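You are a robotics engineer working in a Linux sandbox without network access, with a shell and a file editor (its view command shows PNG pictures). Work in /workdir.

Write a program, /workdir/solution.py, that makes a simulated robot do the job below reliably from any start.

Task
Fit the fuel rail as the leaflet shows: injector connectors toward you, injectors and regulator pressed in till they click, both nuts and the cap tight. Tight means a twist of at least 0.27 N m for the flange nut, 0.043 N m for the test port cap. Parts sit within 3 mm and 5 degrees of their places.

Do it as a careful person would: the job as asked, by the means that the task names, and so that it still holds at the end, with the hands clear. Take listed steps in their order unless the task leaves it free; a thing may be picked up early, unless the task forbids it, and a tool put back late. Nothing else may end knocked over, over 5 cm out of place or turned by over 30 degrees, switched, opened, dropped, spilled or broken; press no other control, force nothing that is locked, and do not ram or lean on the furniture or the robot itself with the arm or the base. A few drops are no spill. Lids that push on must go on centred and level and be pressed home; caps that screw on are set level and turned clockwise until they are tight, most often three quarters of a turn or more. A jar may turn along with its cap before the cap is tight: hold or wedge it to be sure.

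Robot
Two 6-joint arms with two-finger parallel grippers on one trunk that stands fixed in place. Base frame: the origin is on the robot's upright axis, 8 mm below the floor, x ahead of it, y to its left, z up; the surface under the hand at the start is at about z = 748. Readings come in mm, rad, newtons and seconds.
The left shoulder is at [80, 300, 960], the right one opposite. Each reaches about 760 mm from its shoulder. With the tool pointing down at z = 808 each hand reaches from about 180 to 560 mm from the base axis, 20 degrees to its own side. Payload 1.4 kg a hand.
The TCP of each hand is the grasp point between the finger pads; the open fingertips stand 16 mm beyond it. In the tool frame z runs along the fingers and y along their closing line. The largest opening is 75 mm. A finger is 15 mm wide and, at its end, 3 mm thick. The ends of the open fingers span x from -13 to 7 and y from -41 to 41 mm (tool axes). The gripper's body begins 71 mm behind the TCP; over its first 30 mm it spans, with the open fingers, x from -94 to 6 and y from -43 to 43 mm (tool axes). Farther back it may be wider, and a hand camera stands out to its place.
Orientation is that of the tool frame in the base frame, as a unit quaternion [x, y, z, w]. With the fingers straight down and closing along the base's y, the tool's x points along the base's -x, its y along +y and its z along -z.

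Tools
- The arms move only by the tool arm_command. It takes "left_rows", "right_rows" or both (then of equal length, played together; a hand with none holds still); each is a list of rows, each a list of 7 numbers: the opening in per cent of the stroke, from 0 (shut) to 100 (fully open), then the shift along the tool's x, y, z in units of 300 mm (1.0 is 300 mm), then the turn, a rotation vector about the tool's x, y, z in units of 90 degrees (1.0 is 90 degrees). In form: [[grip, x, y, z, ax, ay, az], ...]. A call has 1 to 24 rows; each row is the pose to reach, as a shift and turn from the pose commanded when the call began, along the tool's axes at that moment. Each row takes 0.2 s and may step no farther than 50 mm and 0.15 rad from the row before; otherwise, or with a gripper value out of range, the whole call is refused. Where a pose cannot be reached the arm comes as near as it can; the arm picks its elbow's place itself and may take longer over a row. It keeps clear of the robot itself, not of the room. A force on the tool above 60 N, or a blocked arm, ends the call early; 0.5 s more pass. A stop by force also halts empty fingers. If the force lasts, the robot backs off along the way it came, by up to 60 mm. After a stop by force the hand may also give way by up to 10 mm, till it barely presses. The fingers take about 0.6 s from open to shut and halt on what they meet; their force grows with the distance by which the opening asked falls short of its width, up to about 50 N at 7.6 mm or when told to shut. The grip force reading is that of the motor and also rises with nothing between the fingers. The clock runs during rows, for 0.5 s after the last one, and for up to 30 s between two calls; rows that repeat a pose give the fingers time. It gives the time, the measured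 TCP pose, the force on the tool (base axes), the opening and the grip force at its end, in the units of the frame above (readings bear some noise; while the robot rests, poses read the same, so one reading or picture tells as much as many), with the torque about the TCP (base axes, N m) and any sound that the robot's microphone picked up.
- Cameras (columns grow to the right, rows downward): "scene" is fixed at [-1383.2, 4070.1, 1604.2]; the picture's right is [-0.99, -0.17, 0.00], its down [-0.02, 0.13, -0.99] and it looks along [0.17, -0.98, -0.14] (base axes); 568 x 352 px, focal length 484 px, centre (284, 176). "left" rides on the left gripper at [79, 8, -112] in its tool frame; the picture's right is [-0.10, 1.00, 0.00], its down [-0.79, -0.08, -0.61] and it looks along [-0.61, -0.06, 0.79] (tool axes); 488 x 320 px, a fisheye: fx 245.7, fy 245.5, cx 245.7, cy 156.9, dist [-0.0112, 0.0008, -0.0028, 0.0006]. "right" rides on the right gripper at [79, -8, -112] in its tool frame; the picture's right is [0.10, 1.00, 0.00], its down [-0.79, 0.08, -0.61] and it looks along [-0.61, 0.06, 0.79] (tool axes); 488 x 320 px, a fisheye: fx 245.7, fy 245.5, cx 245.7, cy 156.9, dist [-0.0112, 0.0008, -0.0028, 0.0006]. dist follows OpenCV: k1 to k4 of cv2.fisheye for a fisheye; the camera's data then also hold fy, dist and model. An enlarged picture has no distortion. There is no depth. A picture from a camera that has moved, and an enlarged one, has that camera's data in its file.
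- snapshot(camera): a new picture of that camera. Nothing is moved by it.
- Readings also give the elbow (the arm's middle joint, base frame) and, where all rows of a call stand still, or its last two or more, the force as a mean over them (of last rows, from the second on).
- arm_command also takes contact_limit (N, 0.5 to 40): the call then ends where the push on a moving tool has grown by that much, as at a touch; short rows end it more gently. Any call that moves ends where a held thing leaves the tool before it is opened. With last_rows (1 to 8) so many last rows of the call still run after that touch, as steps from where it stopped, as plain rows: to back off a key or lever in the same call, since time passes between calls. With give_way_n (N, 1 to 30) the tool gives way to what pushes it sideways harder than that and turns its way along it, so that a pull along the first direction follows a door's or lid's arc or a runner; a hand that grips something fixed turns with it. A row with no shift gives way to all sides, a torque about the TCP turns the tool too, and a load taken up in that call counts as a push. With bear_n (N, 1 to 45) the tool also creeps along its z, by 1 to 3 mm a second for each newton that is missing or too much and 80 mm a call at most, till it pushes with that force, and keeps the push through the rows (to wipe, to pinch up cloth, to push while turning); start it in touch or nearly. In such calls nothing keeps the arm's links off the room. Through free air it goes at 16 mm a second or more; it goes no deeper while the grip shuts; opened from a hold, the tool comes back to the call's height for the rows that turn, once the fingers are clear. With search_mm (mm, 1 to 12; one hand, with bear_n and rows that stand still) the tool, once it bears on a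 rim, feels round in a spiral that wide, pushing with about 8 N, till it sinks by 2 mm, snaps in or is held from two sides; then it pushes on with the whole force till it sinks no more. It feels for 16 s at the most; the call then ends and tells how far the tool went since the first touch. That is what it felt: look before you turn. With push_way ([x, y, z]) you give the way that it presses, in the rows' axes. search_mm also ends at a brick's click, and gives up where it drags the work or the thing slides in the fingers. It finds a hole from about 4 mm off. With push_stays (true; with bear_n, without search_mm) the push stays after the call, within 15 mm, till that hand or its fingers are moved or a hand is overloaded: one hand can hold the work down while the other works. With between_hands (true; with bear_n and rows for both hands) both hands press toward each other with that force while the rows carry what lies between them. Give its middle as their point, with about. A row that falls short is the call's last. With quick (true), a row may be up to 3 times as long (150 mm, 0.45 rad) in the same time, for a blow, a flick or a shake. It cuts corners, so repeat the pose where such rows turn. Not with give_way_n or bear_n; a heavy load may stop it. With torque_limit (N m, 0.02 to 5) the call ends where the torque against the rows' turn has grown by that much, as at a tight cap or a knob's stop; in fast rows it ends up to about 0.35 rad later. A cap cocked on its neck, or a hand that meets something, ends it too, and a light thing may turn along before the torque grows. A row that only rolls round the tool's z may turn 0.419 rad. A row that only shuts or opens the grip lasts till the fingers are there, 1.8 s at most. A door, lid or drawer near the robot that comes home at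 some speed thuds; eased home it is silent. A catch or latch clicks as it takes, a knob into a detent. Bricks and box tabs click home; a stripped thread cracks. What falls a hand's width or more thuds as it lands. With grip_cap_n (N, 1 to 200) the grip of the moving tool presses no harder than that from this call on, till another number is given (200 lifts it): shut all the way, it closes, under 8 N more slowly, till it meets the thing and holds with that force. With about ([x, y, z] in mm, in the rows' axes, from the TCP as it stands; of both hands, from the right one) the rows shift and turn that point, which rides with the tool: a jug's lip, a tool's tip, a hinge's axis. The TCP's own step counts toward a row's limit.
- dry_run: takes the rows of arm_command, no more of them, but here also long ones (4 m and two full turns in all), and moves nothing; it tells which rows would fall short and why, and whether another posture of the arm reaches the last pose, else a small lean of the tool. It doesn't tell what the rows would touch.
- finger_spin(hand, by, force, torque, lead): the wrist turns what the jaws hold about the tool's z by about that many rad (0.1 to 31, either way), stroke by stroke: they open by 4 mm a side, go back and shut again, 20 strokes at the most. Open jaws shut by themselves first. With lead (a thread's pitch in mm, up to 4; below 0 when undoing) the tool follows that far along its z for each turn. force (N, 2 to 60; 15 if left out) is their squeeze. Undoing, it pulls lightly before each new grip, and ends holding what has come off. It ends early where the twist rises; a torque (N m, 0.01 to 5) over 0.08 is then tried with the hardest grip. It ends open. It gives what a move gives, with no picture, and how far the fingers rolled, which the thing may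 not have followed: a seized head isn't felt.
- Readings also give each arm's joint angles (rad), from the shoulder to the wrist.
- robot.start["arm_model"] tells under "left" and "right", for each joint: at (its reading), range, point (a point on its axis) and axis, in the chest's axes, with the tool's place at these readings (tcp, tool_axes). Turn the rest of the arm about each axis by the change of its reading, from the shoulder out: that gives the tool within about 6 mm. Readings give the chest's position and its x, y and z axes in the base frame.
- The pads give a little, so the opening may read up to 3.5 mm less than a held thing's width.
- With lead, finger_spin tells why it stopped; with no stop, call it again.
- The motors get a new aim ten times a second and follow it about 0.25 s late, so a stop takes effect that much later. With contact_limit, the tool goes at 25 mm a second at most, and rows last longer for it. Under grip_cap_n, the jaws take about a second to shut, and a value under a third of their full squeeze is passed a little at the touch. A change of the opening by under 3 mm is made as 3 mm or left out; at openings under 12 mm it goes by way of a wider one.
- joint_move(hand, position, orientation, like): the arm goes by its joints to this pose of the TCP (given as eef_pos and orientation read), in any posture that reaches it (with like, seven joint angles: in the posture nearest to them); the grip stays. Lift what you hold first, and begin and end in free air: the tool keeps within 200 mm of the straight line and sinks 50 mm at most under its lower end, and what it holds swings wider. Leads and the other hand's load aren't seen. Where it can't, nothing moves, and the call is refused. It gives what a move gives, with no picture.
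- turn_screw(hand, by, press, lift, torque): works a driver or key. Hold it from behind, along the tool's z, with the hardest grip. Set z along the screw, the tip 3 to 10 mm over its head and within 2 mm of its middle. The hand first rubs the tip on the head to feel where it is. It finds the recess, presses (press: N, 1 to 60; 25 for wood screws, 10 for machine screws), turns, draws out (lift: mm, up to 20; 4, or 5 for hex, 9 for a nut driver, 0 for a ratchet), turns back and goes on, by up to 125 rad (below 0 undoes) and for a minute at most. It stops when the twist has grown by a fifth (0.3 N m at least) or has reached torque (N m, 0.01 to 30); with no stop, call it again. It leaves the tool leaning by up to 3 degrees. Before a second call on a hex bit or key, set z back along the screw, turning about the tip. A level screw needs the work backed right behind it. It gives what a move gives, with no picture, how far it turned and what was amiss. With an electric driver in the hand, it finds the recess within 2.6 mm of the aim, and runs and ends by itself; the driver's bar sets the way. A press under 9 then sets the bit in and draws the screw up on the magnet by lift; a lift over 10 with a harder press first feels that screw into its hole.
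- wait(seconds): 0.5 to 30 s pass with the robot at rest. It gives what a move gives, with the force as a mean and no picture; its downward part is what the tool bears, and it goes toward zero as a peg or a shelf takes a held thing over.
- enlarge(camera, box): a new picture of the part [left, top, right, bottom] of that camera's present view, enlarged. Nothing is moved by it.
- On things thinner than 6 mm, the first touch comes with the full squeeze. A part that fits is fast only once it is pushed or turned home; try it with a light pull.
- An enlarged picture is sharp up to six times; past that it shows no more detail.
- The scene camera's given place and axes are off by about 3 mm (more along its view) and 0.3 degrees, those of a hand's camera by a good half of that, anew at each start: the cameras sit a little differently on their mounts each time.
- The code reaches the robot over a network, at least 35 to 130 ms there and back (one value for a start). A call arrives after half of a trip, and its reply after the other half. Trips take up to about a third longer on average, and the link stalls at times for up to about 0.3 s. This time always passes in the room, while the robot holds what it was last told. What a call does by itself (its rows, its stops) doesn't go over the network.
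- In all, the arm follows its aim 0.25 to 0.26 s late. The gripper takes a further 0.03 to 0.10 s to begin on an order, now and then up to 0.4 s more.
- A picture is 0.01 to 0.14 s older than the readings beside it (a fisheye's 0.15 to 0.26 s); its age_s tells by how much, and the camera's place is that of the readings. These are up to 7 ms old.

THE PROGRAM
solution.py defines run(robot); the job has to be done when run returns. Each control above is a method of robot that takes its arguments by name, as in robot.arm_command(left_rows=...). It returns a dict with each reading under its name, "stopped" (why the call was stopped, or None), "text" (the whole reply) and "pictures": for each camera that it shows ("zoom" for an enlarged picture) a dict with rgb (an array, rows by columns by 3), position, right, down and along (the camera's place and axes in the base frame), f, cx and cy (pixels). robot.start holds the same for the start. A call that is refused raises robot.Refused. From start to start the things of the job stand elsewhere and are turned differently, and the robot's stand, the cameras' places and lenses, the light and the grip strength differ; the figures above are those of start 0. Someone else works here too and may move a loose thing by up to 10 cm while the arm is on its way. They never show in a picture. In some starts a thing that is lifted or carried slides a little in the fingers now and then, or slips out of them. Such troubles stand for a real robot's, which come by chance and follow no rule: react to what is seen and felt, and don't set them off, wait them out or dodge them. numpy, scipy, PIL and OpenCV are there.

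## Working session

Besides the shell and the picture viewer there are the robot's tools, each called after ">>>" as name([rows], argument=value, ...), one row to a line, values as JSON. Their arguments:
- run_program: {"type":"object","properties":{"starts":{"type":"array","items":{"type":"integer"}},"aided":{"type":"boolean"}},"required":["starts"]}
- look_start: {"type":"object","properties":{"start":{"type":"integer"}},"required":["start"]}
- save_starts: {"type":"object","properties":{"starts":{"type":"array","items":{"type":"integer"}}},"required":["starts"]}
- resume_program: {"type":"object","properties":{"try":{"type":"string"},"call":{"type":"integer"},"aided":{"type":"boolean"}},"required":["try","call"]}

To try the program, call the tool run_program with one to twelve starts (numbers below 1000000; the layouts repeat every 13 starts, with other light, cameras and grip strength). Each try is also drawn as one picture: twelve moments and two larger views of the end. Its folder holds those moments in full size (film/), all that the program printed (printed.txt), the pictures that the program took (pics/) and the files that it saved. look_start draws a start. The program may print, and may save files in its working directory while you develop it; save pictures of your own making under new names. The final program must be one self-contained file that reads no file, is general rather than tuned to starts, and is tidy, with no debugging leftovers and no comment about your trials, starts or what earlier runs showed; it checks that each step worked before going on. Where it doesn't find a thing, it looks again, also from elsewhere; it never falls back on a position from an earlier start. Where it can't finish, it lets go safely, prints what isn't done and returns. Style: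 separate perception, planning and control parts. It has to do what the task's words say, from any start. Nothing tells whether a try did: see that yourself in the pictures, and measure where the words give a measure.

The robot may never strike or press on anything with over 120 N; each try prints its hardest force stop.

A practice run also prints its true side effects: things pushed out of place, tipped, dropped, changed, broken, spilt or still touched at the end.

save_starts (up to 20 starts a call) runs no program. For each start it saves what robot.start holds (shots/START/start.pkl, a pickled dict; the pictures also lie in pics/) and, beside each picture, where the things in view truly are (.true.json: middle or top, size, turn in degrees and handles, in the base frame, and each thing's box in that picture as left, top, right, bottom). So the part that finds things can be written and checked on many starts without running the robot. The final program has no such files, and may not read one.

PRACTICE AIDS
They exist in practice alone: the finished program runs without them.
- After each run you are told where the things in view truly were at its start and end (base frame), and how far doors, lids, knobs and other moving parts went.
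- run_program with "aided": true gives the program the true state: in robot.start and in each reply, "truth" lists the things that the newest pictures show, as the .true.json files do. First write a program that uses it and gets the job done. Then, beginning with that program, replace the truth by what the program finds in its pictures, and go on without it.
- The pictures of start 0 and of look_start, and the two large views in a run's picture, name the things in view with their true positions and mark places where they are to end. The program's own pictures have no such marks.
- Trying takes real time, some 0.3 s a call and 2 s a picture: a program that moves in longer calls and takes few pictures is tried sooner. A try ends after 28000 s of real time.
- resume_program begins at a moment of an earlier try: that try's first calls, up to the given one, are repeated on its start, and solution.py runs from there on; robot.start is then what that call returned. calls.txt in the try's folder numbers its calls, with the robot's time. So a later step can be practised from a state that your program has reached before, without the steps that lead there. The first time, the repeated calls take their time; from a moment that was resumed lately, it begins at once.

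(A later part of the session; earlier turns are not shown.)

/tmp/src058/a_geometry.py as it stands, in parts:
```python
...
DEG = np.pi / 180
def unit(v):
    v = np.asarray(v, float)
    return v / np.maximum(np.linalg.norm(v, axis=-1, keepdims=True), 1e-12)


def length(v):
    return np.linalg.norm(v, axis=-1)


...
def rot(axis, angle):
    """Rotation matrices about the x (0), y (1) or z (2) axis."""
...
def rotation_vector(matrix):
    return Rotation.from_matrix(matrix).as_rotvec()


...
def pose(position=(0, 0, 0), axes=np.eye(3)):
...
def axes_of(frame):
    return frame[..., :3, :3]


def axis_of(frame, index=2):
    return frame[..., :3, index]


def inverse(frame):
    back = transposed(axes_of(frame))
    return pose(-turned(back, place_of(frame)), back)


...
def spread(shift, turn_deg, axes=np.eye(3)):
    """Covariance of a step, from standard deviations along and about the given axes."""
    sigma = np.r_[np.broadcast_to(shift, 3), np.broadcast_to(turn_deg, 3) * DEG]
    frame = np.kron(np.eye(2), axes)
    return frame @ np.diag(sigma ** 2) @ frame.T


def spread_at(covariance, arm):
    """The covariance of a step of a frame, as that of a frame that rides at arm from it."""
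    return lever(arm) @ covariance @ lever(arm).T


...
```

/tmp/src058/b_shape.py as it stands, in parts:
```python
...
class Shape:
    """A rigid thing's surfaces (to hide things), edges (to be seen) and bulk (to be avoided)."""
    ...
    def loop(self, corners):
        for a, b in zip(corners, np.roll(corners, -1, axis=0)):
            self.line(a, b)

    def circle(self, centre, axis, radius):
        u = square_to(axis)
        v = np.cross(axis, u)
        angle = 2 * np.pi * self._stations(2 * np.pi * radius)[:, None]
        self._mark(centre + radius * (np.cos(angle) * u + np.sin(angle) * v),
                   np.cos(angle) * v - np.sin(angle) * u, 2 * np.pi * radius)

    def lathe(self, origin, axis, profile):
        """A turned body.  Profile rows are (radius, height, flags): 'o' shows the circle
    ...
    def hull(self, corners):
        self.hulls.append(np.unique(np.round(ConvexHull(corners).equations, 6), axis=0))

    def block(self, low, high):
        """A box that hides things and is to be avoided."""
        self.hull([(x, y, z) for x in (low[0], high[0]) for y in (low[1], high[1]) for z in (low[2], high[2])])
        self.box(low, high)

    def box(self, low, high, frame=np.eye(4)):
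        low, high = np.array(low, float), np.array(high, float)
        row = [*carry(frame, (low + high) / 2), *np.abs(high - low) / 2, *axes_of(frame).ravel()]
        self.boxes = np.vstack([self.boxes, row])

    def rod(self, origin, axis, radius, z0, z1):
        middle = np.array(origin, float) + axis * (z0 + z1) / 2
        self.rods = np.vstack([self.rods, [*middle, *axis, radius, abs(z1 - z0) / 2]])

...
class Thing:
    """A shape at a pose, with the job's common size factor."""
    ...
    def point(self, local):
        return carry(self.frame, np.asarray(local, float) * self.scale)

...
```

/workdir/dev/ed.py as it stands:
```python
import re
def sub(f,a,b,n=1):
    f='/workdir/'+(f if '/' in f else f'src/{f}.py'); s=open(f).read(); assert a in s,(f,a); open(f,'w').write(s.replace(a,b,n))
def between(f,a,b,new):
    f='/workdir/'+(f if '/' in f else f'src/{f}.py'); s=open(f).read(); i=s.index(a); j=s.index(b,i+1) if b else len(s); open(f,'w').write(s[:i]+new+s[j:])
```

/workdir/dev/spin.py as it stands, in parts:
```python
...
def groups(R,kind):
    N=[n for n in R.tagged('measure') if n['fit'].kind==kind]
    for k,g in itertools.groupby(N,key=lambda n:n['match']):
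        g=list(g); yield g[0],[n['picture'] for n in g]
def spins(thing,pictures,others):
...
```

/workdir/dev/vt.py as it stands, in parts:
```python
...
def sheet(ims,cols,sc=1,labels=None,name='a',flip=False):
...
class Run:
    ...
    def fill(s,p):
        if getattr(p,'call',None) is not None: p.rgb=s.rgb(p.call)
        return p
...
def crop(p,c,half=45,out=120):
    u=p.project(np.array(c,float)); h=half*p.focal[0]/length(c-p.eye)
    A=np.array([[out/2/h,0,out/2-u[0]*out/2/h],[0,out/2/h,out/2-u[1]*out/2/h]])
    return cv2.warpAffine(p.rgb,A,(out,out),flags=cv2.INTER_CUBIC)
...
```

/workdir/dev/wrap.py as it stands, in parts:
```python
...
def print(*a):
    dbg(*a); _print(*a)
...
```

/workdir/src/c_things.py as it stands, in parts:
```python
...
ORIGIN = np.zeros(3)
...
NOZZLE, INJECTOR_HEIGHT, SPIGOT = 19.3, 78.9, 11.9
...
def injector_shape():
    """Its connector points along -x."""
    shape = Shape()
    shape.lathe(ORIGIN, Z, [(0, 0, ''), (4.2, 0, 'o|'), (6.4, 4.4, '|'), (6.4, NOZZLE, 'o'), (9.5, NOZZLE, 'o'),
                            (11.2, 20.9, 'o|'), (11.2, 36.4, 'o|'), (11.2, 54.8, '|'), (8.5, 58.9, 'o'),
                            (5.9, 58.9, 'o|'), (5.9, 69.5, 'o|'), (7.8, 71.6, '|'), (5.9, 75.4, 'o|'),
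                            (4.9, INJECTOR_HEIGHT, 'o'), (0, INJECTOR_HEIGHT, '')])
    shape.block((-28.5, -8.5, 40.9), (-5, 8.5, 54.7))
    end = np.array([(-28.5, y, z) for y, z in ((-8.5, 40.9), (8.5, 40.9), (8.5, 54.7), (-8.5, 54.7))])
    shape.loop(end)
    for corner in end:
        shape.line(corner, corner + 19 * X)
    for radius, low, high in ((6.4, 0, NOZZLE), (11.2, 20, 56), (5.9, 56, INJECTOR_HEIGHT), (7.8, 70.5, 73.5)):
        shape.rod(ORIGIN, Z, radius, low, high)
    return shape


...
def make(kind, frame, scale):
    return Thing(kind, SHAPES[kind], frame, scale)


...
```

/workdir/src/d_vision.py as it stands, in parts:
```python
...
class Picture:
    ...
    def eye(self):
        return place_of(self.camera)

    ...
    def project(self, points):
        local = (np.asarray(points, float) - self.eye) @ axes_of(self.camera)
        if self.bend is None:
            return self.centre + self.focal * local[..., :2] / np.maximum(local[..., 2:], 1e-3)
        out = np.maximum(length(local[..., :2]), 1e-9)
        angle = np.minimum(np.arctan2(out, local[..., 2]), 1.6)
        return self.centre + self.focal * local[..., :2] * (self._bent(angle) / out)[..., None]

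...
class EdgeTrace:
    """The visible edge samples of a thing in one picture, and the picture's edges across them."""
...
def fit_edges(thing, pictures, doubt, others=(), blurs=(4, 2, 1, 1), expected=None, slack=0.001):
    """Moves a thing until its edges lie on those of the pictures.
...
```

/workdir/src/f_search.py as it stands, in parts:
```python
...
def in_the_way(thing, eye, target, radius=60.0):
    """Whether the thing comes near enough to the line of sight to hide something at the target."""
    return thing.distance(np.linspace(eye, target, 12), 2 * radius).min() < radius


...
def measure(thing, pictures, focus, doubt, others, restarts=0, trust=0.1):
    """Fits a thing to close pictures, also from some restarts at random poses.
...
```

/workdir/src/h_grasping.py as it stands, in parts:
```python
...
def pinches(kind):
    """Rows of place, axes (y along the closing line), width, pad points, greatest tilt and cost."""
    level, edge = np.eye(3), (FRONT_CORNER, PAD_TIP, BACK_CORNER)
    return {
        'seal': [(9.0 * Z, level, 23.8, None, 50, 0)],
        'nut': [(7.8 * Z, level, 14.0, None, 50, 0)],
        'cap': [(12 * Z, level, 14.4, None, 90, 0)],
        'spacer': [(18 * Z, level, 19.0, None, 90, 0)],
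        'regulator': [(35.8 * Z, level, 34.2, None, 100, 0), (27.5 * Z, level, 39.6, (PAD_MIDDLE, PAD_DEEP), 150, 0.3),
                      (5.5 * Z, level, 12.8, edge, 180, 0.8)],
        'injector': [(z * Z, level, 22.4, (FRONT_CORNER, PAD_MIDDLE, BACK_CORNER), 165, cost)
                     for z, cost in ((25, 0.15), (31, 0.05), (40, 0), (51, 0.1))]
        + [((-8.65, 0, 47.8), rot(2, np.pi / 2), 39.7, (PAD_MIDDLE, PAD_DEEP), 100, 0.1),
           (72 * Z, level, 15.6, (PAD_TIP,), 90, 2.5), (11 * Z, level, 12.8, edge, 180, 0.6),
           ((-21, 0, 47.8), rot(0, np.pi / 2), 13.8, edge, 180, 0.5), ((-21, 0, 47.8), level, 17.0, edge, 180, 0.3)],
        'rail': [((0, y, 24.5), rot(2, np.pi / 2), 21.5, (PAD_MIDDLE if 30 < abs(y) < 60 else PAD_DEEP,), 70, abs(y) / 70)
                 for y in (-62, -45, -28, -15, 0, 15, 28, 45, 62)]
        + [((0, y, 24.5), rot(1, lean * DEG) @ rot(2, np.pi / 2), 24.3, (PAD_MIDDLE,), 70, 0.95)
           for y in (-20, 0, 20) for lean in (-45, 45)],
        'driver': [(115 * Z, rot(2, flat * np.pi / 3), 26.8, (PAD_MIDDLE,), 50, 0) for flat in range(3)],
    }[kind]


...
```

```bash
cd /workdir
cat > /tmp/v.py <<'E'
__name__='x'
exec(open('/workdir/dev/spin.py').read())
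ims=[];lab=[]
for rn,calls in (('062_start133',(438,497,571,469)),('062_start126',(469,540)),('061_start120',(374,442))):
    R=Run(rn)
    for n,P in groups(R,'injector'):
        if P[-1].call in calls:
            p=R.fill(P[0]); c=n['fit'].point((-20,0,48)); u=p.project(c[None])[0]; h=24*p.focal[0]/length(c-p.eye); out=390
            im=(255*(crop(p,c,24,out)/255.)**.65).astype(np.uint8)
            for q in EdgeTrace(p,n['fit'],n['others'],5).pixels:
                v=(q-u)*out/2/h+out/2; cv2.circle(im,(int(v[0]*16),int(v[1]*16)),12,(255,0,0),-1,cv2.LINE_AA,4)
            ims.append(im); lab.append('%d %.2f'%(p.call,n['match']))
sheet(ims,4,1,lab,flip=True)
E
python3 /tmp/v.py; sed -n '/^class Shape/,/^class Thing/p' src/b_shape.py | head -120; sed -n '/^class EdgeTrace/,/^class Fit/p' src/d_vision.py
```

```text
class Shape:
    """A rigid thing's surfaces (to hide things), edges (to be seen) and bulk (to be avoided)."""

    def __init__(self):
        self.cones = np.zeros((0, 10))    # origin, axis, r0, z0, r1, z1
        self.hulls = []                   # planes of convex bodies
        self.edges = np.zeros((0, 11))    # point, tangent or axis, radius, slope, side, spacing, group
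        self.rods = np.zeros((0, 8))      # middle, axis, radius, half length
        self.boxes = np.zeros((0, 15))    # middle, half sizes, axes
        self.groups = 0

    @staticmethod
    def _stations(span):
        count = max(2, int(span / 0.7))
        return (np.arange(count) + 0.5) / count

    def _mark(self, points, directions, span, radius=0.0, slope=0.0, side=0.0):
        rows = np.zeros((len(points), 11))
        rows[:, :3], rows[:, 3:6], rows[:, 6] = points, directions, radius
        rows[:, 7:] = slope, side, span / len(points), self.groups
        self.edges = np.vstack([self.edges, rows])
        self.groups += 1

    def line(self, a, b):
        a, b = np.array(a, float), np.array(b, float)
        span = length(b - a)
        self._mark(a + self._stations(span)[:, None] * (b - a), unit(b - a), span)

    def loop(self, corners):
        for a, b in zip(corners, np.roll(corners, -1, axis=0)):
            self.line(a, b)

    def circle(self, centre, axis, radius):
        u = square_to(axis)
        v = np.cross(axis, u)
        angle = 2 * np.pi * self._stations(2 * np.pi * radius)[:, None]
        self._mark(centre + radius * (np.cos(angle) * u + np.sin(angle) * v),
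                   np.cos(angle) * v - np.sin(angle) * u, 2 * np.pi * radius)

    def lathe(self, origin, axis, profile):
        """A turned body.  Profile rows are (radius, height, flags): 'o' shows the circle
        there, '|' the outline from there to the next row."""
        origin = np.array(origin, float)
        for (r0, z0, flags), following in zip(profile, profile[1:] + [None]):
            if 'o' in flags:
                self.circle(origin + z0 * axis, axis, r0)
            if following is None:
                break
            r1, z1 = following[:2]
            z1 = z1 if abs(z1 - z0) > 1e-3 else z0 + 1e-3
            self.cones = np.vstack([self.cones, [*origin, *axis, r0, z0, r1, z1]])
            if '|' in flags:
                span = np.hypot(r1 - r0, z1 - z0)
                part = self._stations(span)
                for side in (-1, 1):
                    self._mark(origin + (z0 + part[:, None] * (z1 - z0)) * axis, axis, span,
                               r0 + part * (r1 - r0), (r1 - r0) / (z1 - z0), side)

    def hull(self, corners):
        self.hulls.append(np.unique(np.round(ConvexHull(corners).equations, 6), axis=0))

    def block(self, low, high):
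        """A box that hides things and is to be avoided."""
        self.hull([(x, y, z) for x in (low[0], high[0]) for y in (low[1], high[1]) for z in (low[2], high[2])])
        self.box(low, high)

    def box(self, low, high, frame=np.eye(4)):
        low, high = np.array(low, float), np.array(high, float)
        row = [*carry(frame, (low + high) / 2), *np.abs(high - low) / 2, *axes_of(frame).ravel()]
        self.boxes = np.vstack([self.boxes, row])

    def rod(self, origin, axis, radius, z0, z1):
        middle = np.array(origin, float) + axis * (z0 + z1) / 2
        self.rods = np.vstack([self.rods, [*middle, *axis, radius, abs(z1 - z0) / 2]])

    def edge_points(self, eye):
        """Edge samples as seen from eye: points, tangents, points to test for sight, validity."""
        points, tangents = self.edges[:, :3].copy(), self.edges[:, 3:6].copy()
        probes, valid = points.copy(), np.ones(len(points), bool)
        rows = np.flatnonzero(self.edges[:, 8])
        centre, axis = points[rows], tangents[rows]
        radius, slope, side = self.edges[rows, 6:9].T
        height = dot(eye - centre, axis)
        across = eye - centre - height[:, None] * axis
        cosine = (radius + slope * height) / np.maximum(length(across), 1e-6)
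        valid[rows] = np.abs(cosine) < 0.95
        sine = side * np.sqrt(np.maximum(1 - cosine ** 2, 0))
        radial = cosine[:, None] * unit(across) + sine[:, None] * np.cross(axis, unit(across))
        points[rows] = centre + radius[:, None] * radial
        probes[rows] = points[rows] + 0.1 * radial
        tangents[rows] = unit(axis + slope[:, None] * radial)
        return points, tangents, probes, valid

    def first_hit(self, eye, rays):
        """Distance along each ray from eye to the nearest surface."""
        nearest = np.full(len(rays), np.inf)
        if len(self.cones):
            origin, axis = self.cones[:, :3], self.cones[:, 3:6]
            r0, z0, r1, z1 = self.cones[:, 6:].T
            middle = origin + axis * (z0 + z1)[:, None] / 2 - eye
            bound = np.maximum(r0, r1) ** 2 + (z1 - z0) ** 2 / 4
            ray, cone = np.nonzero(dot(middle, middle) - (rays @ middle.T) ** 2 < bound)
            start = (eye - origin)[cone]
            height, climb = dot(start, axis[cone]), dot(rays[ray], axis[cone])
            slope = ((r1 - r0) / (z1 - z0))[cone]
            radius = r0[cone] + slope * (height - z0[cone])
            a = 1 - climb ** 2 * (1 + slope ** 2)
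            b = dot(start, rays[ray]) - climb * (height + slope * radius)
            c = dot(start, start) - height ** 2 - radius ** 2
            root = b * b - a * c
            a = np.where(np.abs(a) < 1e-12, 1e-12, a)
            for sign in (-1, 1):
                t = (-b + sign * np.sqrt(np.abs(root))) / a
                z = height + t * climb
                hit = (root > 0) & (t > 0) & ((z - z0[cone]) * (z - z1[cone]) <= 0)
                np.minimum.at(nearest, ray[hit], t[hit])
        for planes in self.hulls:
            rate = rays @ planes[:, :3].T
            t = -(planes[:, :3] @ eye + planes[:, 3]) / np.where(np.abs(rate) < 1e-9, 1e-9, rate)
            enter = np.where(rate < -1e-9, t, 0).max(axis=1)
class EdgeTrace:
    """The visible edge samples of a thing in one picture, and the picture's edges across them."""

    CONTRAST = 0.035

    def __init__(self, picture, thing, others, pitch):
        """pitch: the wanted distance between samples, in pixels."""
        points, tangents, probes, valid = thing.shape.edge_points(thing.local(picture.eye))
        points, tangents = thing.point(points), tangents @ axes_of(thing.frame).T
        pixels = picture.project(points)
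        along = (picture.project(points + 0.01 * tangents) - pixels) * 100
        run = np.cumsum(np.minimum(length(along) * thing.shape.edges[:, 9] * thing.scale / pitch, 1))
        rows = np.flatnonzero(valid & (np.diff(np.floor(run), prepend=0) > 0) & picture.inside(pixels))
        rows = rows[picture.sees(thing.point(probes[rows]), (thing, *others))]
        self.picture, self.rows = picture, rows
        self.points, self.pixels, self.along = points[rows], pixels[rows], unit(along[rows])
        self.normals = self.along[:, ::-1] * [1, -1]
        pull = np.stack([dot(picture.project(self.points + 0.01 * axis) - self.pixels, self.normals)
                         for axis in (X, Y, Z)], axis=-1) * 100
        self.jacobian = np.hstack([pull, np.cross(self.points - thing.place, pull)])

    def strengths(self, reach, stride=1):
        """Edge strength from 0 to 1 at offsets -reach to reach (in strides) across each sample."""
        if not len(self.rows):
            return np.zeros((0, 2 * reach + 1))
        across = np.arange(-reach - 1, reach + 2)[:, None, None] * self.normals[:, None, None]
        aside = np.array([-1.5, 0, 1.5])[:, None] * self.along[:, None, None]
        grid = self.pixels[:, None, None] + stride * (across + aside)
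        colours = self.picture.sample(self.picture.smooth(0.7 * stride), grid)
        middle = colours.mean(axis=2)
        slope = length(middle[:, 2:] - middle[:, :-2]) / 2
        skew = length(colours[:, 1:-1, 2] - colours[:, 1:-1, 0]) / 3
        slope = slope * slope ** 2 / (slope ** 2 + 2 * skew ** 2 + 1e-9)
        return slope / (slope + self.CONTRAST) * self.picture.inside(grid[:, 1:-1, 1])

    def shift_scores(self, shifts, stride):
        """The summed edge strength under the samples for each of some small shifts of the thing."""
        index = np.rint(shifts @ self.jacobian[:, :3].T / stride).astype(int)
        reach = np.abs(index).max(initial=0)
        return self.strengths(reach, stride)[np.arange(len(self.rows)), index + reach].sum(axis=1)

    def peaks(self, reach, stride=1, keep=4):
        """Offsets in pixels and strengths of the strongest edges across each sample."""
        strength = self.strengths(reach + 1, stride)
        before, middle, after = strength[:, :-2], strength[:, 1:-1], strength[:, 2:]
        top = np.where((middle >= before) & (middle > after), middle, 0)
        fraction = 0.5 * (after - before) / np.maximum(2 * middle - before - after, 1e-9)
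        best = np.argsort(-top, axis=1)[:, :keep]
        offsets = best - reach + np.clip(np.take_along_axis(fraction, best, 1), -0.5, 0.5)
        return offsets * stride, np.take_along_axis(top, best, 1)


class Fit:
```

View /workdir/pics/a.png

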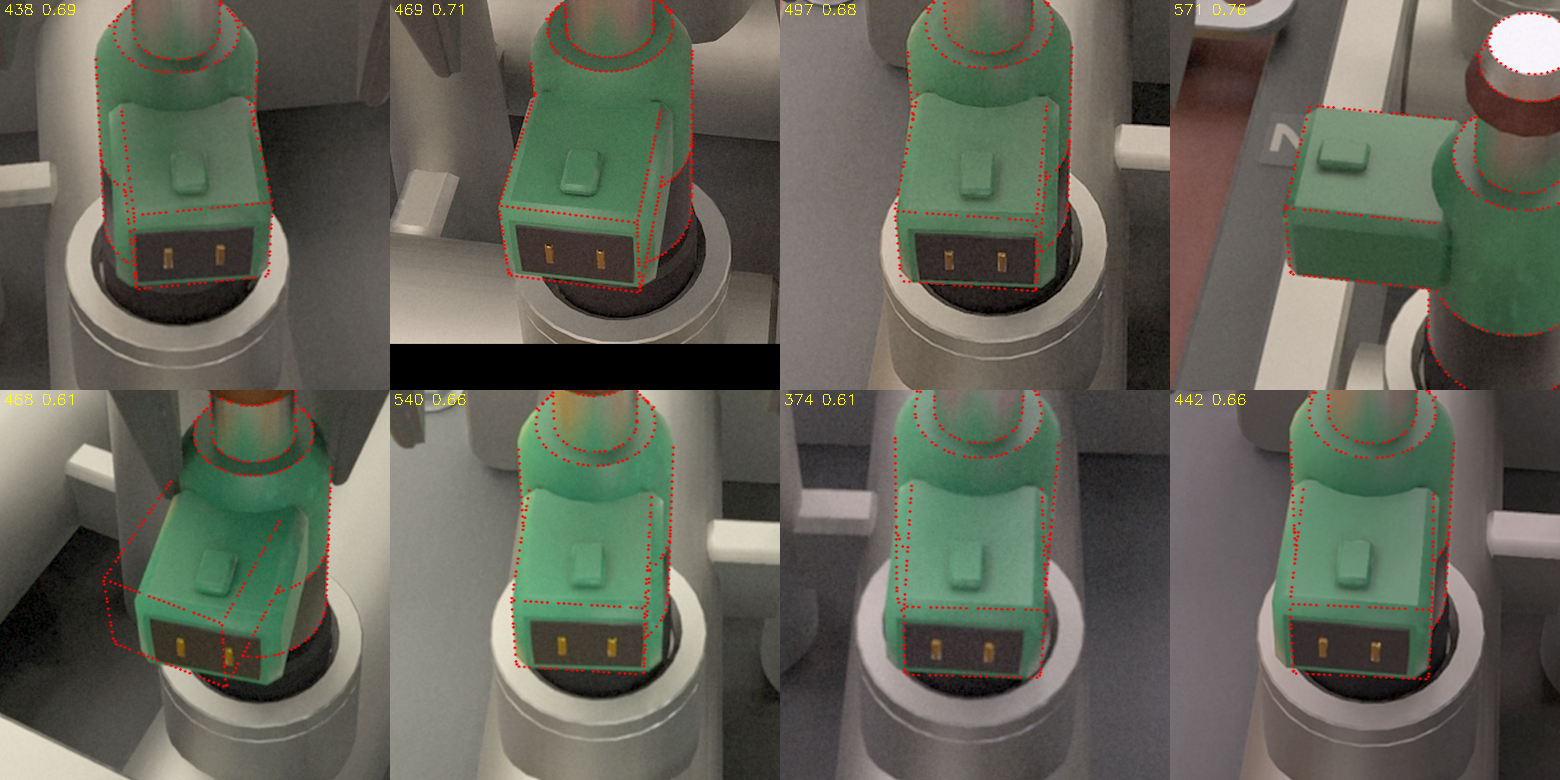

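```bash
cd /workdir; sed -n '/^class Thing/,/def local/p' src/b_shape.py | head -30; sed -n '/^def make/,/^$/p' src/c_things.py; sed -n '/^class Picture/,/^class EdgeTrace/p' src/d_vision.py | grep -n "def \|self\.[a-z_]* *[,=]" | head -40; sed -n '/    def sees/,/^$/p;/    def tint/,/^$/p' src/d_vision.py
```

```text
class Thing:
    """A shape at a pose, with the job's common size factor."""

    def __init__(self, kind, shape, frame, scale=1.0):
        self.kind, self.shape, self.frame, self.scale = kind, shape, frame, scale

    def at(self, frame):
        return Thing(self.kind, self.shape, frame, self.scale)

    @property
    def place(self):
        return place_of(self.frame)

    @property
    def middle(self):
        return self.point(self.shape.middle)

    @property
    def size(self):
        return self.shape.size * self.scale

    def point(self, local):
        return carry(self.frame, np.asarray(local, float) * self.scale)

    def local(self, points):
def make(kind, frame, scale):
    return Thing(kind, SHAPES[kind], frame, scale)

4:    def __init__(self, data, camera, hand):
5:        self.rgb = data['rgb']
6:        self.focal = np.array([data['f'], data.get('fy', data['f'])])
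7:        self.centre = np.array([data['cx'], data['cy']]) - 0.5
8:        self.bend = np.array(data['dist']) if 'dist' in data else None
9:        self.size = np.array(self.rgb.shape[1::-1])
10:        self.camera = camera
11:        self.hand = hand
14:    def eye(self):
17:    def repose(self, camera):
20:            self.hand = self.hand.at(camera @ inverse(self.camera) @ self.hand.frame)
21:        self.camera = camera
23:    def _bent(self, angle):
26:    def project(self, points):
34:    def rays(self, pixels):
45:    def inside(self, pixels, border=2):
52:    def smooth(self, blur):
57:    def edge_field(self, blur):
61:    def tint(self, colour):
72:    def depth(self, others=()):
76:        depth = np.min([thing.first_hit(self.eye, rays) for thing in (self.hand, *others)], axis=0)
80:    def unhidden(self):
85:    def sample(self, image, pixels):
92:    def shows(self, pixels):
93:        return self.inside(pixels) & (self.sample(self.unhidden, pixels) > 0)
95:    def sees(self, points, others=(), slack=0.8, hand=True):
98:        for thing in filter(None, (hand and self.hand, *others)):
101:            seen[rows] = thing.first_hit(self.eye, unit(offset)) > length(offset) - slack
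    def tint(self, colour):
        """From 0 to 1, how clearly each pixel has the colour."""
        r, g, b = np.moveaxis(cv2.GaussianBlur(self.rgb.astype(np.float32), (0, 0), 0.7), -1, 0)
        excess = {'green': lambda: (g - np.maximum(r, 0.9 * b)) / (g + 15) - 0.14,
                  'red': lambda: (r - 1.5 * np.maximum(g, b)) / (r + 15) - 0.15,
                  'dark': lambda: 0.3 * (0.8 - np.maximum(r, g) / np.percentile(r, 70)),
                  'brass': lambda: (np.minimum(r, 1.25 * g) - 1.3 * b) / (r + 15),
                  'orange': lambda: (r - g - b) / (r + 15) - 0.06,
                  'blue': lambda: (b - np.maximum(g, 1.4 * r)) / (b + 15) - 0.14}[colour]()
        return np.clip(excess / 0.14, 0, 1)

    def sees(self, points, others=(), slack=0.8, hand=True):
        """Which points lie in the picture and are hidden neither by the hand nor by others."""
        seen = self.inside(self.project(points))
        for thing in filter(None, (hand and self.hand, *others)):
            rows = np.flatnonzero(seen)
            offset = points[rows] - self.eye
            seen[rows] = thing.first_hit(self.eye, unit(offset)) > length(offset) - slack
        return seen
```

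```bash
cd /workdir; cat > dev/conn.py <<'E'
__name__='x'
exec(open('/workdir/dev/spin.py').read())
def shape_of(p, inner=False):
    w,lo,hi,end,r,fw,flo,fhi,fx=p
    shape = Shape()
    shape.lathe(ORIGIN, Z, [(0, 0, ''), (4.2, 0, 'o|'), (6.4, 4.4, '|'), (6.4, NOZZLE, 'o'), (9.5, NOZZLE, 'o'),
                            (11.2, 20.9, 'o|'), (11.2, 36.4, 'o|'), (11.2, 54.8, '|'), (8.5, 58.9, 'o'),
                            (5.9, 58.9, 'o|'), (5.9, 69.5, 'o|'), (7.8, 71.6, '|'), (5.9, 75.4, 'o|'),
                            (4.9, INJECTOR_HEIGHT, 'o'), (0, INJECTOR_HEIGHT, '')])
    corners=np.array([(end+r,y,z) for y,z in ((r-w,lo+r),(w-r,lo+r),(w-r,hi-r),(r-w,hi-r))])
    shape.hull((np.vstack([corners,corners+22*X])[:,None]+r*np.vstack([np.eye(3),-np.eye(3)])).reshape(-1,3))
    for a,b in [*zip(corners,np.roll(corners,1,axis=0)),*zip(corners,corners+20*X)]:
        shape.lathe(a,unit(b-a),[(0.9*r,0,'|'),(0.9*r,length(b-a),'')])
    shape.loop([(fx,y,z) for y,z in ((-fw,flo),(fw,flo),(fw,fhi),(-fw,fhi))])
    shape.box((end,-w,lo),(-5,w,hi))
    for radius, low, high in ((6.4, 0, NOZZLE), (11.2, 20, 56), (5.9, 56, INJECTOR_HEIGHT), (7.8, 70.5, 73.5)):
        shape.rod(ORIGIN, Z, radius, low, high)
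    return shape
def data(runs,step):
    D=[]
    for rn in runs:
        R=Run(rn)
        for n,P in [g for g in groups(R,'injector') if g[0]['match']>.63 and len(g[1])==1][::step]:
            R.fill(P[0]); t=n['fit']
            D.append([t,P,[o for o in n['others'] if in_the_way(o,P[0].eye,t.middle,45)],P[0].focal[0]/length(t.middle-P[0].eye)])
    return D
def refit(d,shape,blurs,spin=0):
    t,P,O,mm=d; t=Thing('injector',shape,t.frame@pose(axes=rot(2,spin*DEG)),t.scale)
    return fit_edges(t,P,spread_at(spread(0.3,(0.4,0.4,3),axes_of(t.frame)),-40*axis_of(t.frame)),O,np.maximum(mm*np.array(blurs),1))
E
cat > /tmp/f.py <<'E'
exec(open('/workdir/dev/conn.py').read())
D=data(['062_start12%d'%k for k in (5,6,7,8,9)],4); print(len(D))
p=np.array([9.6,40.7,54.9,-28.5,1.2,7.3,42.5,52,-28.5]); t0=time.time()
for rnd,st in enumerate((.7,.35,.2)):
    s=shape_of(p)
    for d in D: d[0]=max((refit(d,s,(1,.7,.45,.3,.2),a) for a in (0,-3,3)),key=lambda f:f.match).thing
    def sc(p):
        s=shape_of(p); return np.mean([refit(d,s,(.45,) if rnd==0 else (.25,)).match for d in D])
    best=sc(p)
    for k in range(9):
        for sg in (1,-1):
            moved=False
            while time.time()-t0<500:
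                q=p.copy(); q[k]+=sg*st; v=sc(q) if q[4]>.1 else 0
                if v>best: best,p,moved=v,q,True
                else: break
            if moved: break
    print(p,best,time.time()-t0,flush=True)
E
python3 /tmp/f.py
```

```text
44
[  9.6  40.7  54.2 -28.5   1.2   7.3  42.5  52.  -28.5] 0.8602509231458426 12.803936004638672
[  9.6   40.7   54.55 -28.5    1.2    7.3   42.85  52.   -28.85] 0.8147400444020392 25.377768516540527
[  9.6   40.7   54.55 -28.7    1.6    7.1   43.25  52.2  -28.85] 0.8219785818358282 38.63223671913147
```

```bash
cd /workdir; sed -i 's/for k in (5,6,7,8,9)\],4)/for k in (5,6,7,8,9)]+["062_start131","061_start120"],3)/; s/^p=np.array(.*); t0/p=np.array([9.6,40.7,54.55,-28.7,1.6,7.1,43.25,52.2,-28.85]); t0/; s/enumerate((.7,.35,.2))/enumerate((.4,.25,.15,.1),1)/' /tmp/f.py; cat >> /tmp/f.py <<'E'
s=shape_of(p); ims=[];lab=[]
for d in D[::len(D)//8][:8]:
    f=refit(d,s,(.3,.2)); t=f.thing; pc=d[1][0]; c=t.point((-17,0,48)); u=pc.project(c[None])[0]; h=24*pc.focal[0]/length(c-pc.eye); out=390
    im=(255*(crop(pc,c,24,out)/255.)**.65).astype(np.uint8)
    for q in EdgeTrace(pc,t,d[2],5).pixels:
        v=(q-u)*out/2/h+out/2; cv2.circle(im,(int(v[0]*16),int(v[1]*16)),12,(255,0,0),-1,cv2.LINE_AA,4)
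    ims.append(im); lab.append('%d %.2f'%(pc.call,f.match))
sheet(ims,4,1,lab,flip=True)
E
python3 /tmp/f.py
```

```text
89
[  9.6   40.7   54.55 -29.1    2.     7.1   43.25  52.2  -28.85] 0.8163067048497353 23.02677845954895
[  9.85  40.7   54.8  -29.1    2.5    7.1   43.25  52.2  -28.85] 0.8264371400866749 45.4061644077301
[  9.85  40.55  54.95 -29.1    2.65   7.1   43.25  52.2  -29.  ] 0.8304017047952936 67.21375894546509
[  9.85  40.55  54.95 -29.2    2.65   7.2   43.25  52.2  -29.  ] 0.8319084870454659 88.11430048942566
```

View /workdir/pics/a.png

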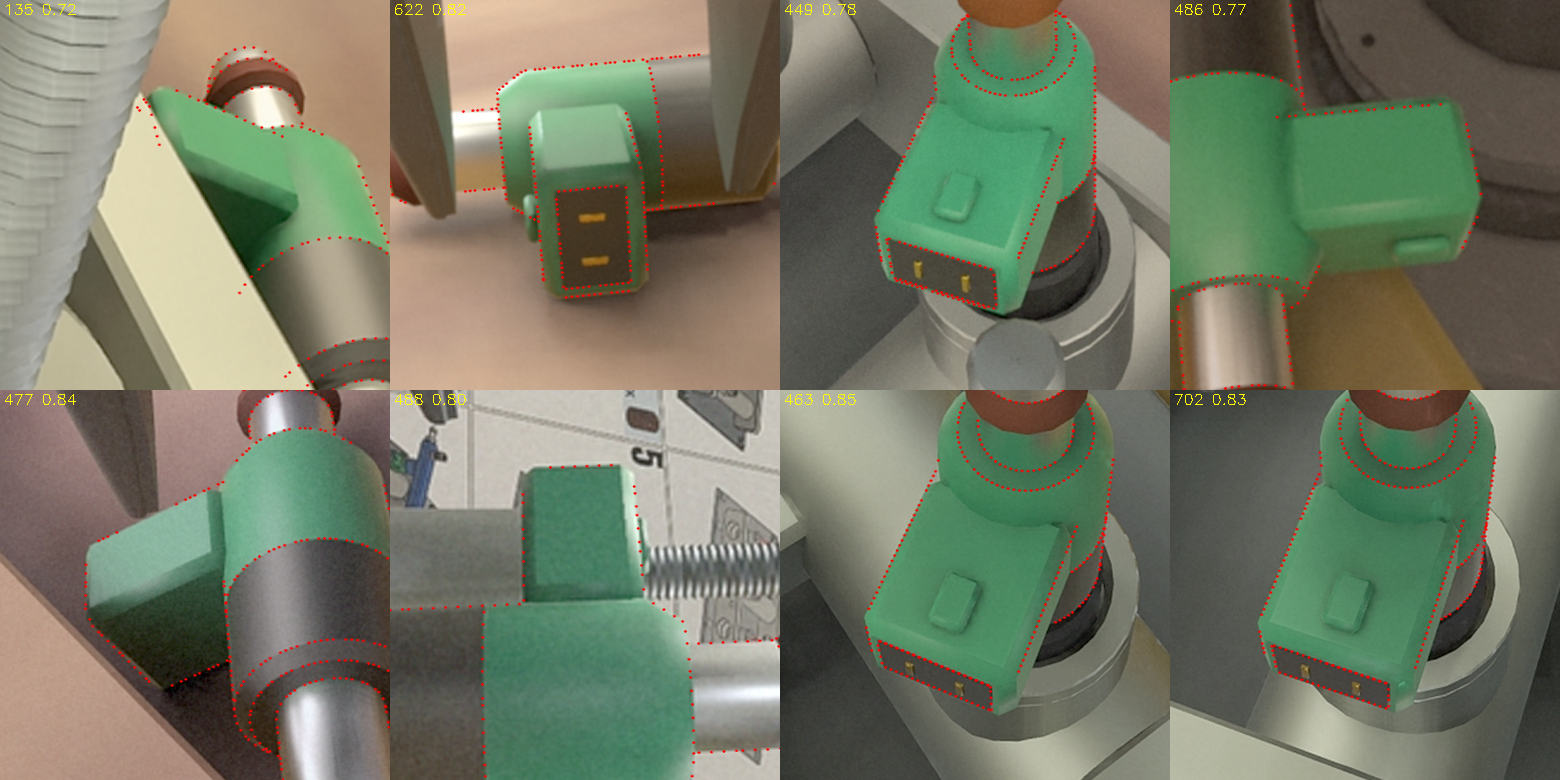

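```bash
cd /workdir; cat > /tmp/e.py <<'E'
exec(open('/workdir/dev/ed.py').read())
between('c_things','''    shape.block((-28.5, -8.5, 40.9)''','''    for radius, low, high in ((6.4, 0, NOZZLE)''','''    face = np.array([(-29, y, z) for y, z in ((-7.2, 43.2), (7.2, 43.2), (7.2, 52.25), (-7.2, 52.25))])
    shape.loop(face)
    front, back = face + 2.4 * X, face + 22.4 * X
    shape.hull((np.vstack([front, back])[:, None] + 2.6 * np.vstack([np.eye(3), -np.eye(3)])).reshape(-1, 3))
    for start, end in (*zip(front, np.roll(front, 1, axis=0)), *zip(front, back)):
        shape.lathe(start, unit(end - start), [(2.4, 0, '|'), (2.4, length(end - start), '')])
    shape.box((-28.5, -8.9, 40.9), (-5, 8.9, 54.7))
''')
sub('c_things','"""Its connector points along -x."""','"""Its connector, a box with rounded edges and a dark face, points along -x."""')
sub('h_grasping','level, 17.0, edge','level, 19.2, edge')
E
python3 /tmp/e.py; cat > /tmp/g.py <<'E'
__name__='x'
exec(open('/workdir/dev/spin.py').read())
res=[]
for rn in sys.argv[2:]:
    R=Run(os.path.basename(rn))
    for n,P in groups(R,'injector'):
        for p in P: R.fill(p)
        t=make('injector',n['thing'].frame,n['thing'].scale)
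        f=measure(t,P,n['focus'],n['doubt'],n['others'])
        if f.match<.6:
            g=measure(make('injector',n['fit'].frame,t.scale),P,n['focus'],n['doubt'],n['others']); f=g if g.match>f.match+.1 else f
        o=spins(f.thing,P,n['others']); res.append((os.path.basename(rn),P[-1].call,n['held'],f.match,o,n['match'],rotation_vector(axes_of(inverse(n['fit'].frame)@f.thing.frame))[2]/DEG,f.count))
        for p in P: p.__dict__={'call':p.call}
    pickle.dump(res,open(sys.argv[1],'wb'))
E
sed -i "s/for p in P: p.__dict__={'call':p.call}/pass/" /tmp/g.py
(timeout 570 python3 /tmp/g.py /tmp/s1.pkl runs/062_start133 runs/062_start12[5-9] > /tmp/s1.log 2>&1 &) ; timeout 570 python3 /tmp/g.py /tmp/s2.pkl runs/062_start13[0-2] runs/061_start12[0-2]; cat /tmp/s1.log
cat > /tmp/r.py <<'E'
import pickle,numpy as np
np.set_printoptions(precision=2,suppress=True,linewidth=170)
res=sum((pickle.load(open(f'/tmp/s{k}.pkl','rb')) for k in (1,2)),[])
print(len(res), len({r[0] for r in res}), np.percentile([r[3] for r in res],[1,5,10,25,50,75]))
n=0
for rn,c,h,m,o,old,ds,cnt in res:
    near=np.abs(o[:,1])<4
    a=o[near,0].max() if near.any() else 0; b=o[~near][o[~near,0].argmax()] if (~near).any() else np.zeros(3)
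    if (b[0]>max(a,m)+0.03 and b[2]>.9*cnt or m<old-.04) and n<45: n+=1; print(rn[9:],c,int(h),'old %.2f new %.2f %d ds %.0f far'%(old,m,cnt,ds),b)
E
python3 /tmp/r.py
```

```text
664 12 [0.44 0.7  0.74 0.77 0.79 0.82]
133 612 1 old 0.60 new 0.65 638 ds 7 far [  0.77   8.55 630.  ]
133 620 1 old 0.60 new 0.61 619 ds -5 far [  0.8   18.36 587.  ]
133 623 1 old 0.60 new 0.64 589 ds 6 far [  0.8    8.57 579.  ]
133 626 1 old 0.60 new 0.63 591 ds -0 far [  0.8   13.81 577.  ]
133 636 0 old 0.59 new 0.60 453 ds -2 far [  0.81  15.77 409.  ]
126 461 1 old 0.68 new 0.68 502 ds 2 far [  0.81  10.65 456.  ]
126 469 1 old 0.61 new 0.67 712 ds 7 far [  0.8    4.53 702.  ]
129 417 1 old 0.73 new 0.70 683 ds -5 far [  0.76   7.57 656.  ]
131 137 0 old 0.00 new 0.00 0 ds 0 far [ 0.36 13.72 14.  ]
131 148 0 old 0.46 new 0.42 69 ds -0 far [  0.44 -27.    64.  ]
120 482 1 old 0.67 new 0.64 555 ds -6 far [  0.74   8.61 588.  ]
122 611 1 old 0.67 new 0.64 585 ds -3 far [  0.77   5.69 587.  ]
122 630 0 old 0.77 new 0.73 471 ds -2 far [  0.77   4.7  487.  ]
```

```bash
cd /workdir; cat > /tmp/r.py <<'E'
import pickle,numpy as np
res=sum((pickle.load(open(f'/tmp/s{k}.pkl','rb')) for k in (1,2)),[])
print(' '.join('%s:%d:%d:%.2f'%(rn[9:],c,h,max(m,o[o[:,2]>.85*cnt,0].max(initial=0))) for rn,c,h,m,o,old,ds,cnt in res if max(m,o[o[:,2]>.85*cnt,0].max(initial=0))<.72))
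for fr in (.8,.85,.9):
  for mg in (.02,.03):
    L=[]
    for rn,c,h,m,o,old,ds,cnt in res:
        s=o[:,0]*np.minimum(1,o[:,2]/(fr*cnt+1e-9))-0.0012*np.abs(o[:,1])-mg*(np.abs(o[:,1])>3); b=o[s.argmax()]
        if s.max()>m and abs(b[1])>3: L.append('%s:%d:%.2f>%.2f:%.0f'%(rn[9:],c,m,b[0],b[1]))
    print(fr,mg,' '.join(L))
E
python3 /tmp/r.py; sed -n '/^def settle/,/^def measure/p' src/f_search.py
```

```text
125:401:0:0.72 125:482:1:0.71 125:641:0:0.70 126:449:0:0.69 127:347:1:0.71 127:419:0:0.72 127:423:0:0.70 129:336:1:0.72 130:181:0:0.00 130:187:0:0.35 130:194:0:0.33 130:309:0:0.70 131:137:0:0.36 131:148:0:0.44 131:393:0:0.60 131:397:0:0.46 131:401:0:0.70 131:405:0:0.60 131:408:0:0.49 131:488:0:0.58 131:492:0:0.49 131:496:0:0.70 131:503:0:0.71 132:154:0:0.30 132:156:0:0.38 132:387:0:0.66 120:471:0:0.71 121:143:0:0.67 121:149:1:0.69 122:201:0:0.68 122:220:0:0.67 122:239:0:0.71 122:262:0:0.67
0.8 0.02 133:612:0.65>0.77:9 133:620:0.61>0.80:18 133:623:0.64>0.80:9 133:626:0.63>0.80:14 133:636:0.60>0.81:16 125:390:0.77>0.80:-6 126:461:0.68>0.81:11 126:469:0.67>0.80:5 127:429:0.69>0.79:3 129:417:0.70>0.76:8 130:804:0.76>0.78:3 131:137:0.00>0.36:14 120:482:0.64>0.74:9 122:611:0.64>0.77:6 122:630:0.73>0.77:5
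0.8 0.03 133:612:0.65>0.77:9 133:620:0.61>0.80:18 133:623:0.64>0.80:9 133:626:0.63>0.80:14 133:636:0.60>0.81:16 125:390:0.77>0.80:-6 126:461:0.68>0.81:11 126:469:0.67>0.80:5 127:429:0.69>0.79:3 129:417:0.70>0.76:8 131:137:0.00>0.36:14 120:482:0.64>0.74:9 122:611:0.64>0.77:6 122:630:0.73>0.77:5
0.85 0.02 133:612:0.65>0.77:9 133:620:0.61>0.80:18 133:623:0.64>0.80:9 133:626:0.63>0.80:14 133:636:0.60>0.81:16 125:390:0.77>0.80:-6 126:461:0.68>0.81:11 126:469:0.67>0.80:5 127:429:0.69>0.79:3 129:417:0.70>0.76:8 130:804:0.76>0.78:3 131:137:0.00>0.36:14 120:482:0.64>0.74:9 122:611:0.64>0.77:6 122:630:0.73>0.77:5
0.85 0.03 133:612:0.65>0.77:9 133:620:0.61>0.80:18 133:623:0.64>0.80:9 133:626:0.63>0.80:14 133:636:0.60>0.81:16 125:390:0.77>0.80:-6 126:461:0.68>0.81:11 126:469:0.67>0.80:5 127:429:0.69>0.79:3 129:417:0.70>0.76:8 131:137:0.00>0.36:14 120:482:0.64>0.74:9 122:611:0.64>0.77:6 122:630:0.73>0.77:5
0.9 0.02 133:612:0.65>0.77:9 133:620:0.61>0.80:18 133:623:0.64>0.80:9 133:626:0.63>0.80:14 133:636:0.60>0.81:16 125:390:0.77>0.80:-6 126:461:0.68>0.81:11 126:469:0.67>0.80:5 127:429:0.69>0.79:3 129:417:0.70>0.76:8 130:804:0.76>0.78:3 131:137:0.00>0.36:14 120:482:0.64>0.74:9 122:611:0.64>0.77:6 122:630:0.73>0.77:5
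0.9 0.03 133:612:0.65>0.77:9 133:620:0.61>0.80:18 133:623:0.64>0.80:9 133:626:0.63>0.80:14 133:636:0.60>0.81:16 125:390:0.77>0.80:-6 126:461:0.68>0.81:11 126:469:0.67>0.80:5 127:429:0.69>0.79:3 129:417:0.70>0.76:8 131:137:0.00>0.36:14 120:482:0.64>0.74:9 122:611:0.64>0.77:6 122:630:0.73>0.77:5
def settle(starts, pictures, others, merit=likeness):
    """The best of the edge fits from several starts, with its merit."""
    per_mm = np.mean([picture.focal[0] / length(starts[0].place - picture.eye) for picture in pictures])
    others = [thing for thing in others if any(in_the_way(thing, picture.eye, starts[0].middle) for picture in pictures)]

    def ranked(things, blurs=(3, 2, 1.5, 1, 0.6, 0.4, 0.3)):
        fits = [fit_edges(thing, pictures, spread_at(spread(4, 12), thing.place - thing.middle), others,
                          np.maximum(per_mm * np.array(blurs), 0.8), slack=2.5) for thing in things]
        return sorted(((fit, merit(fit, pictures, others) * min(1, fit.count / 50)) for fit in fits), key=lambda pair: -pair[1])

    best = ranked([fit.thing for fit, _ in ranked(starts, (3, 2, 1.5))[:4]])[0][0].thing
    steps = np.random.default_rng(0).normal(size=(6, 6)) * [2, 2, 2, 0.15, 0.15, 0.15]
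    return ranked([best] + [best.at(shifted(turned_about(best.frame, best.middle, rotation(step[3:])), step[:3]))
                            for step in steps])[0]


def green_pixels(picture, spot, others):
    """Some of the green pixels round a spot that belong to none of the others."""
    pixels = 4 * np.argwhere(picture.tint('green')[::4, ::4] > 0.7)[:, ::-1]
    pixels = pixels[length(np.cross(picture.rays(pixels), spot - picture.eye)) < 35]
    for thing in others:
        if thing.kind == 'injector':
            pixels = pixels[length(np.cross(picture.rays(pixels), thing.point(INJECTOR_CORE[2]) - picture.eye)) > 22]
    return pixels[::len(pixels) // 40 + 1]


def pose_injector(spot, pictures, scale, others):
    """The injector whose green part is at the spot, from its colours and then its edges."""
    depths = [picture.depth(others) for picture in pictures]
    greens = [green_pixels(picture, spot, others) for picture in pictures]
    floor = others[0].place[2]

    def colours(frames):
        spine = placed(frames, ring_points(0, range(3, 78, 6), 1) * scale)
        gaps = np.minimum(others[0].distance(spine.reshape(-1, 3), 5).reshape(len(frames), -1), spine[..., 2] - floor)
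        total = np.minimum(gaps - 2, 0).sum(axis=-1) / 20
        for picture, green in zip(pictures, greens):
            pixels = picture.project(placed(frames, INJECTOR_CORE * scale))
            misses = length(pixels[:, None] - green[:, None]).min(axis=-1) * length(spot - picture.eye) / picture.focal[0]
            total -= np.clip((misses / scale - 12) / 5, 0, 1).sum(axis=-1) / (len(green) + 1) / len(pictures)
        for colour, points, weight in (('green', INJECTOR_GREEN, 0.6), ('red', INJECTOR_RED, 0.3),
                                       ('dark', INJECTOR_DARK, 0.3)):
            points = placed(frames, points * scale)
            for picture, depth in zip(pictures, depths):
                pixels = picture.project(points)
                hidden = ~picture.inside(pixels) | (picture.sample(depth, pixels / 4) < length(points - picture.eye) - 2)
                hidden |= (colour != 'green') & (picture.sample(picture.tint('green'), pixels) > 0.5)
                tint = np.where(hidden, 0.4, picture.sample(picture.tint(colour), pixels))
                total += weight * tint.mean(axis=-1) / len(pictures)
        return total

    def unlike(frames, scores, apart, count):
        marks = (axes_of(frames) @ [[0, -0.7], [0, 0], [1, 0]]).reshape(-1, 6)
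        return frames[summits(marks, scores + 9, apart, count)]

    middle = pose(-INJECTOR_GREEN.mean(axis=0) * scale)
    frames = pose(spot, attitudes(np.arange(0, 181, 15), 24, 12))
    frames = unlike(frames, colours(frames @ middle), 0.5, 70)
    random = np.random.default_rng(0)
    for size in (1.5, 1.2, 1, 0.8, 0.6, 0.4, 0.3):
        steps = random.normal(size=(40 * len(frames), 6)) * size * [2.5, 2.5, 2.5, 0.1, 0.1, 0.1]
        steps[:len(frames)] = 0
        trials = nudged(np.tile(frames, (40, 1, 1)), steps)
        scores = colours(trials @ middle).reshape(40, -1)
        frames = trials.reshape(40, -1, 4, 4)[scores.argmax(axis=0), np.arange(len(frames))]
    starts = [make('injector', frame @ middle, scale) for frame in unlike(frames, scores.max(axis=0), 0.4, 12)]
    return settle(starts, pictures, others, lambda fit, *_: (2 * fit.match + colours(fit.thing.frame[None])[0]) / 3)


def pose_round(kind, spot, pictures, scale, others):
    """The turned part whose middle is near the spot, however it lies."""
    ticks = np.arange(-6, 7, 3.0)
    shifts = np.stack(np.meshgrid(ticks, ticks, ticks), axis=-1).reshape(-1, 3)
    tilts = {'regulator': (0, 55, 75, 90, 105, 125, 180), 'seal': (0, 90), 'spacer': (0, 90)}.get(kind, (0, 90, 180))
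    starts = []
    for axes in attitudes(tilts, 20):
        guess = make(kind, pose(spot, axes) @ pose(-SHAPES[kind].middle * scale), scale)
        scores = sweep(guess, pictures, guess.place + shifts, 2, tile=1e4, samples=40)
        starts.append((scores.max(), guess.at(shifted(guess.frame, shifts[scores.argmax()]))))
    starts.sort(key=lambda start: -start[0])
    return settle([start for _, start in starts[:6]], pictures, others)


def pose_part(kind, spot, pictures, scale, others):
    """The best fit of a part of that kind at the spot, or else a clear one a little aside, with its merit."""
    if kind == 'injector':
        return pose_injector(spot, pictures, scale, others)
    found = pose_round(kind, spot, pictures, scale, others)
    if found[1] < 0.6:
        colour, radius, _ = BLOBS[kind]
        places = level_grid(spot[:2] - 32, spot[:2] + 32, 4, spot[2])
        for place in round_spots(pictures, places, radius * scale, colour, others, 1):
            if (aside := pose_round(kind, place, pictures, scale, others))[1] > 0.66:
                return aside
    return found


def measure(thing, pictures, focus, doubt, others, restarts=0, trust=0.1):
```

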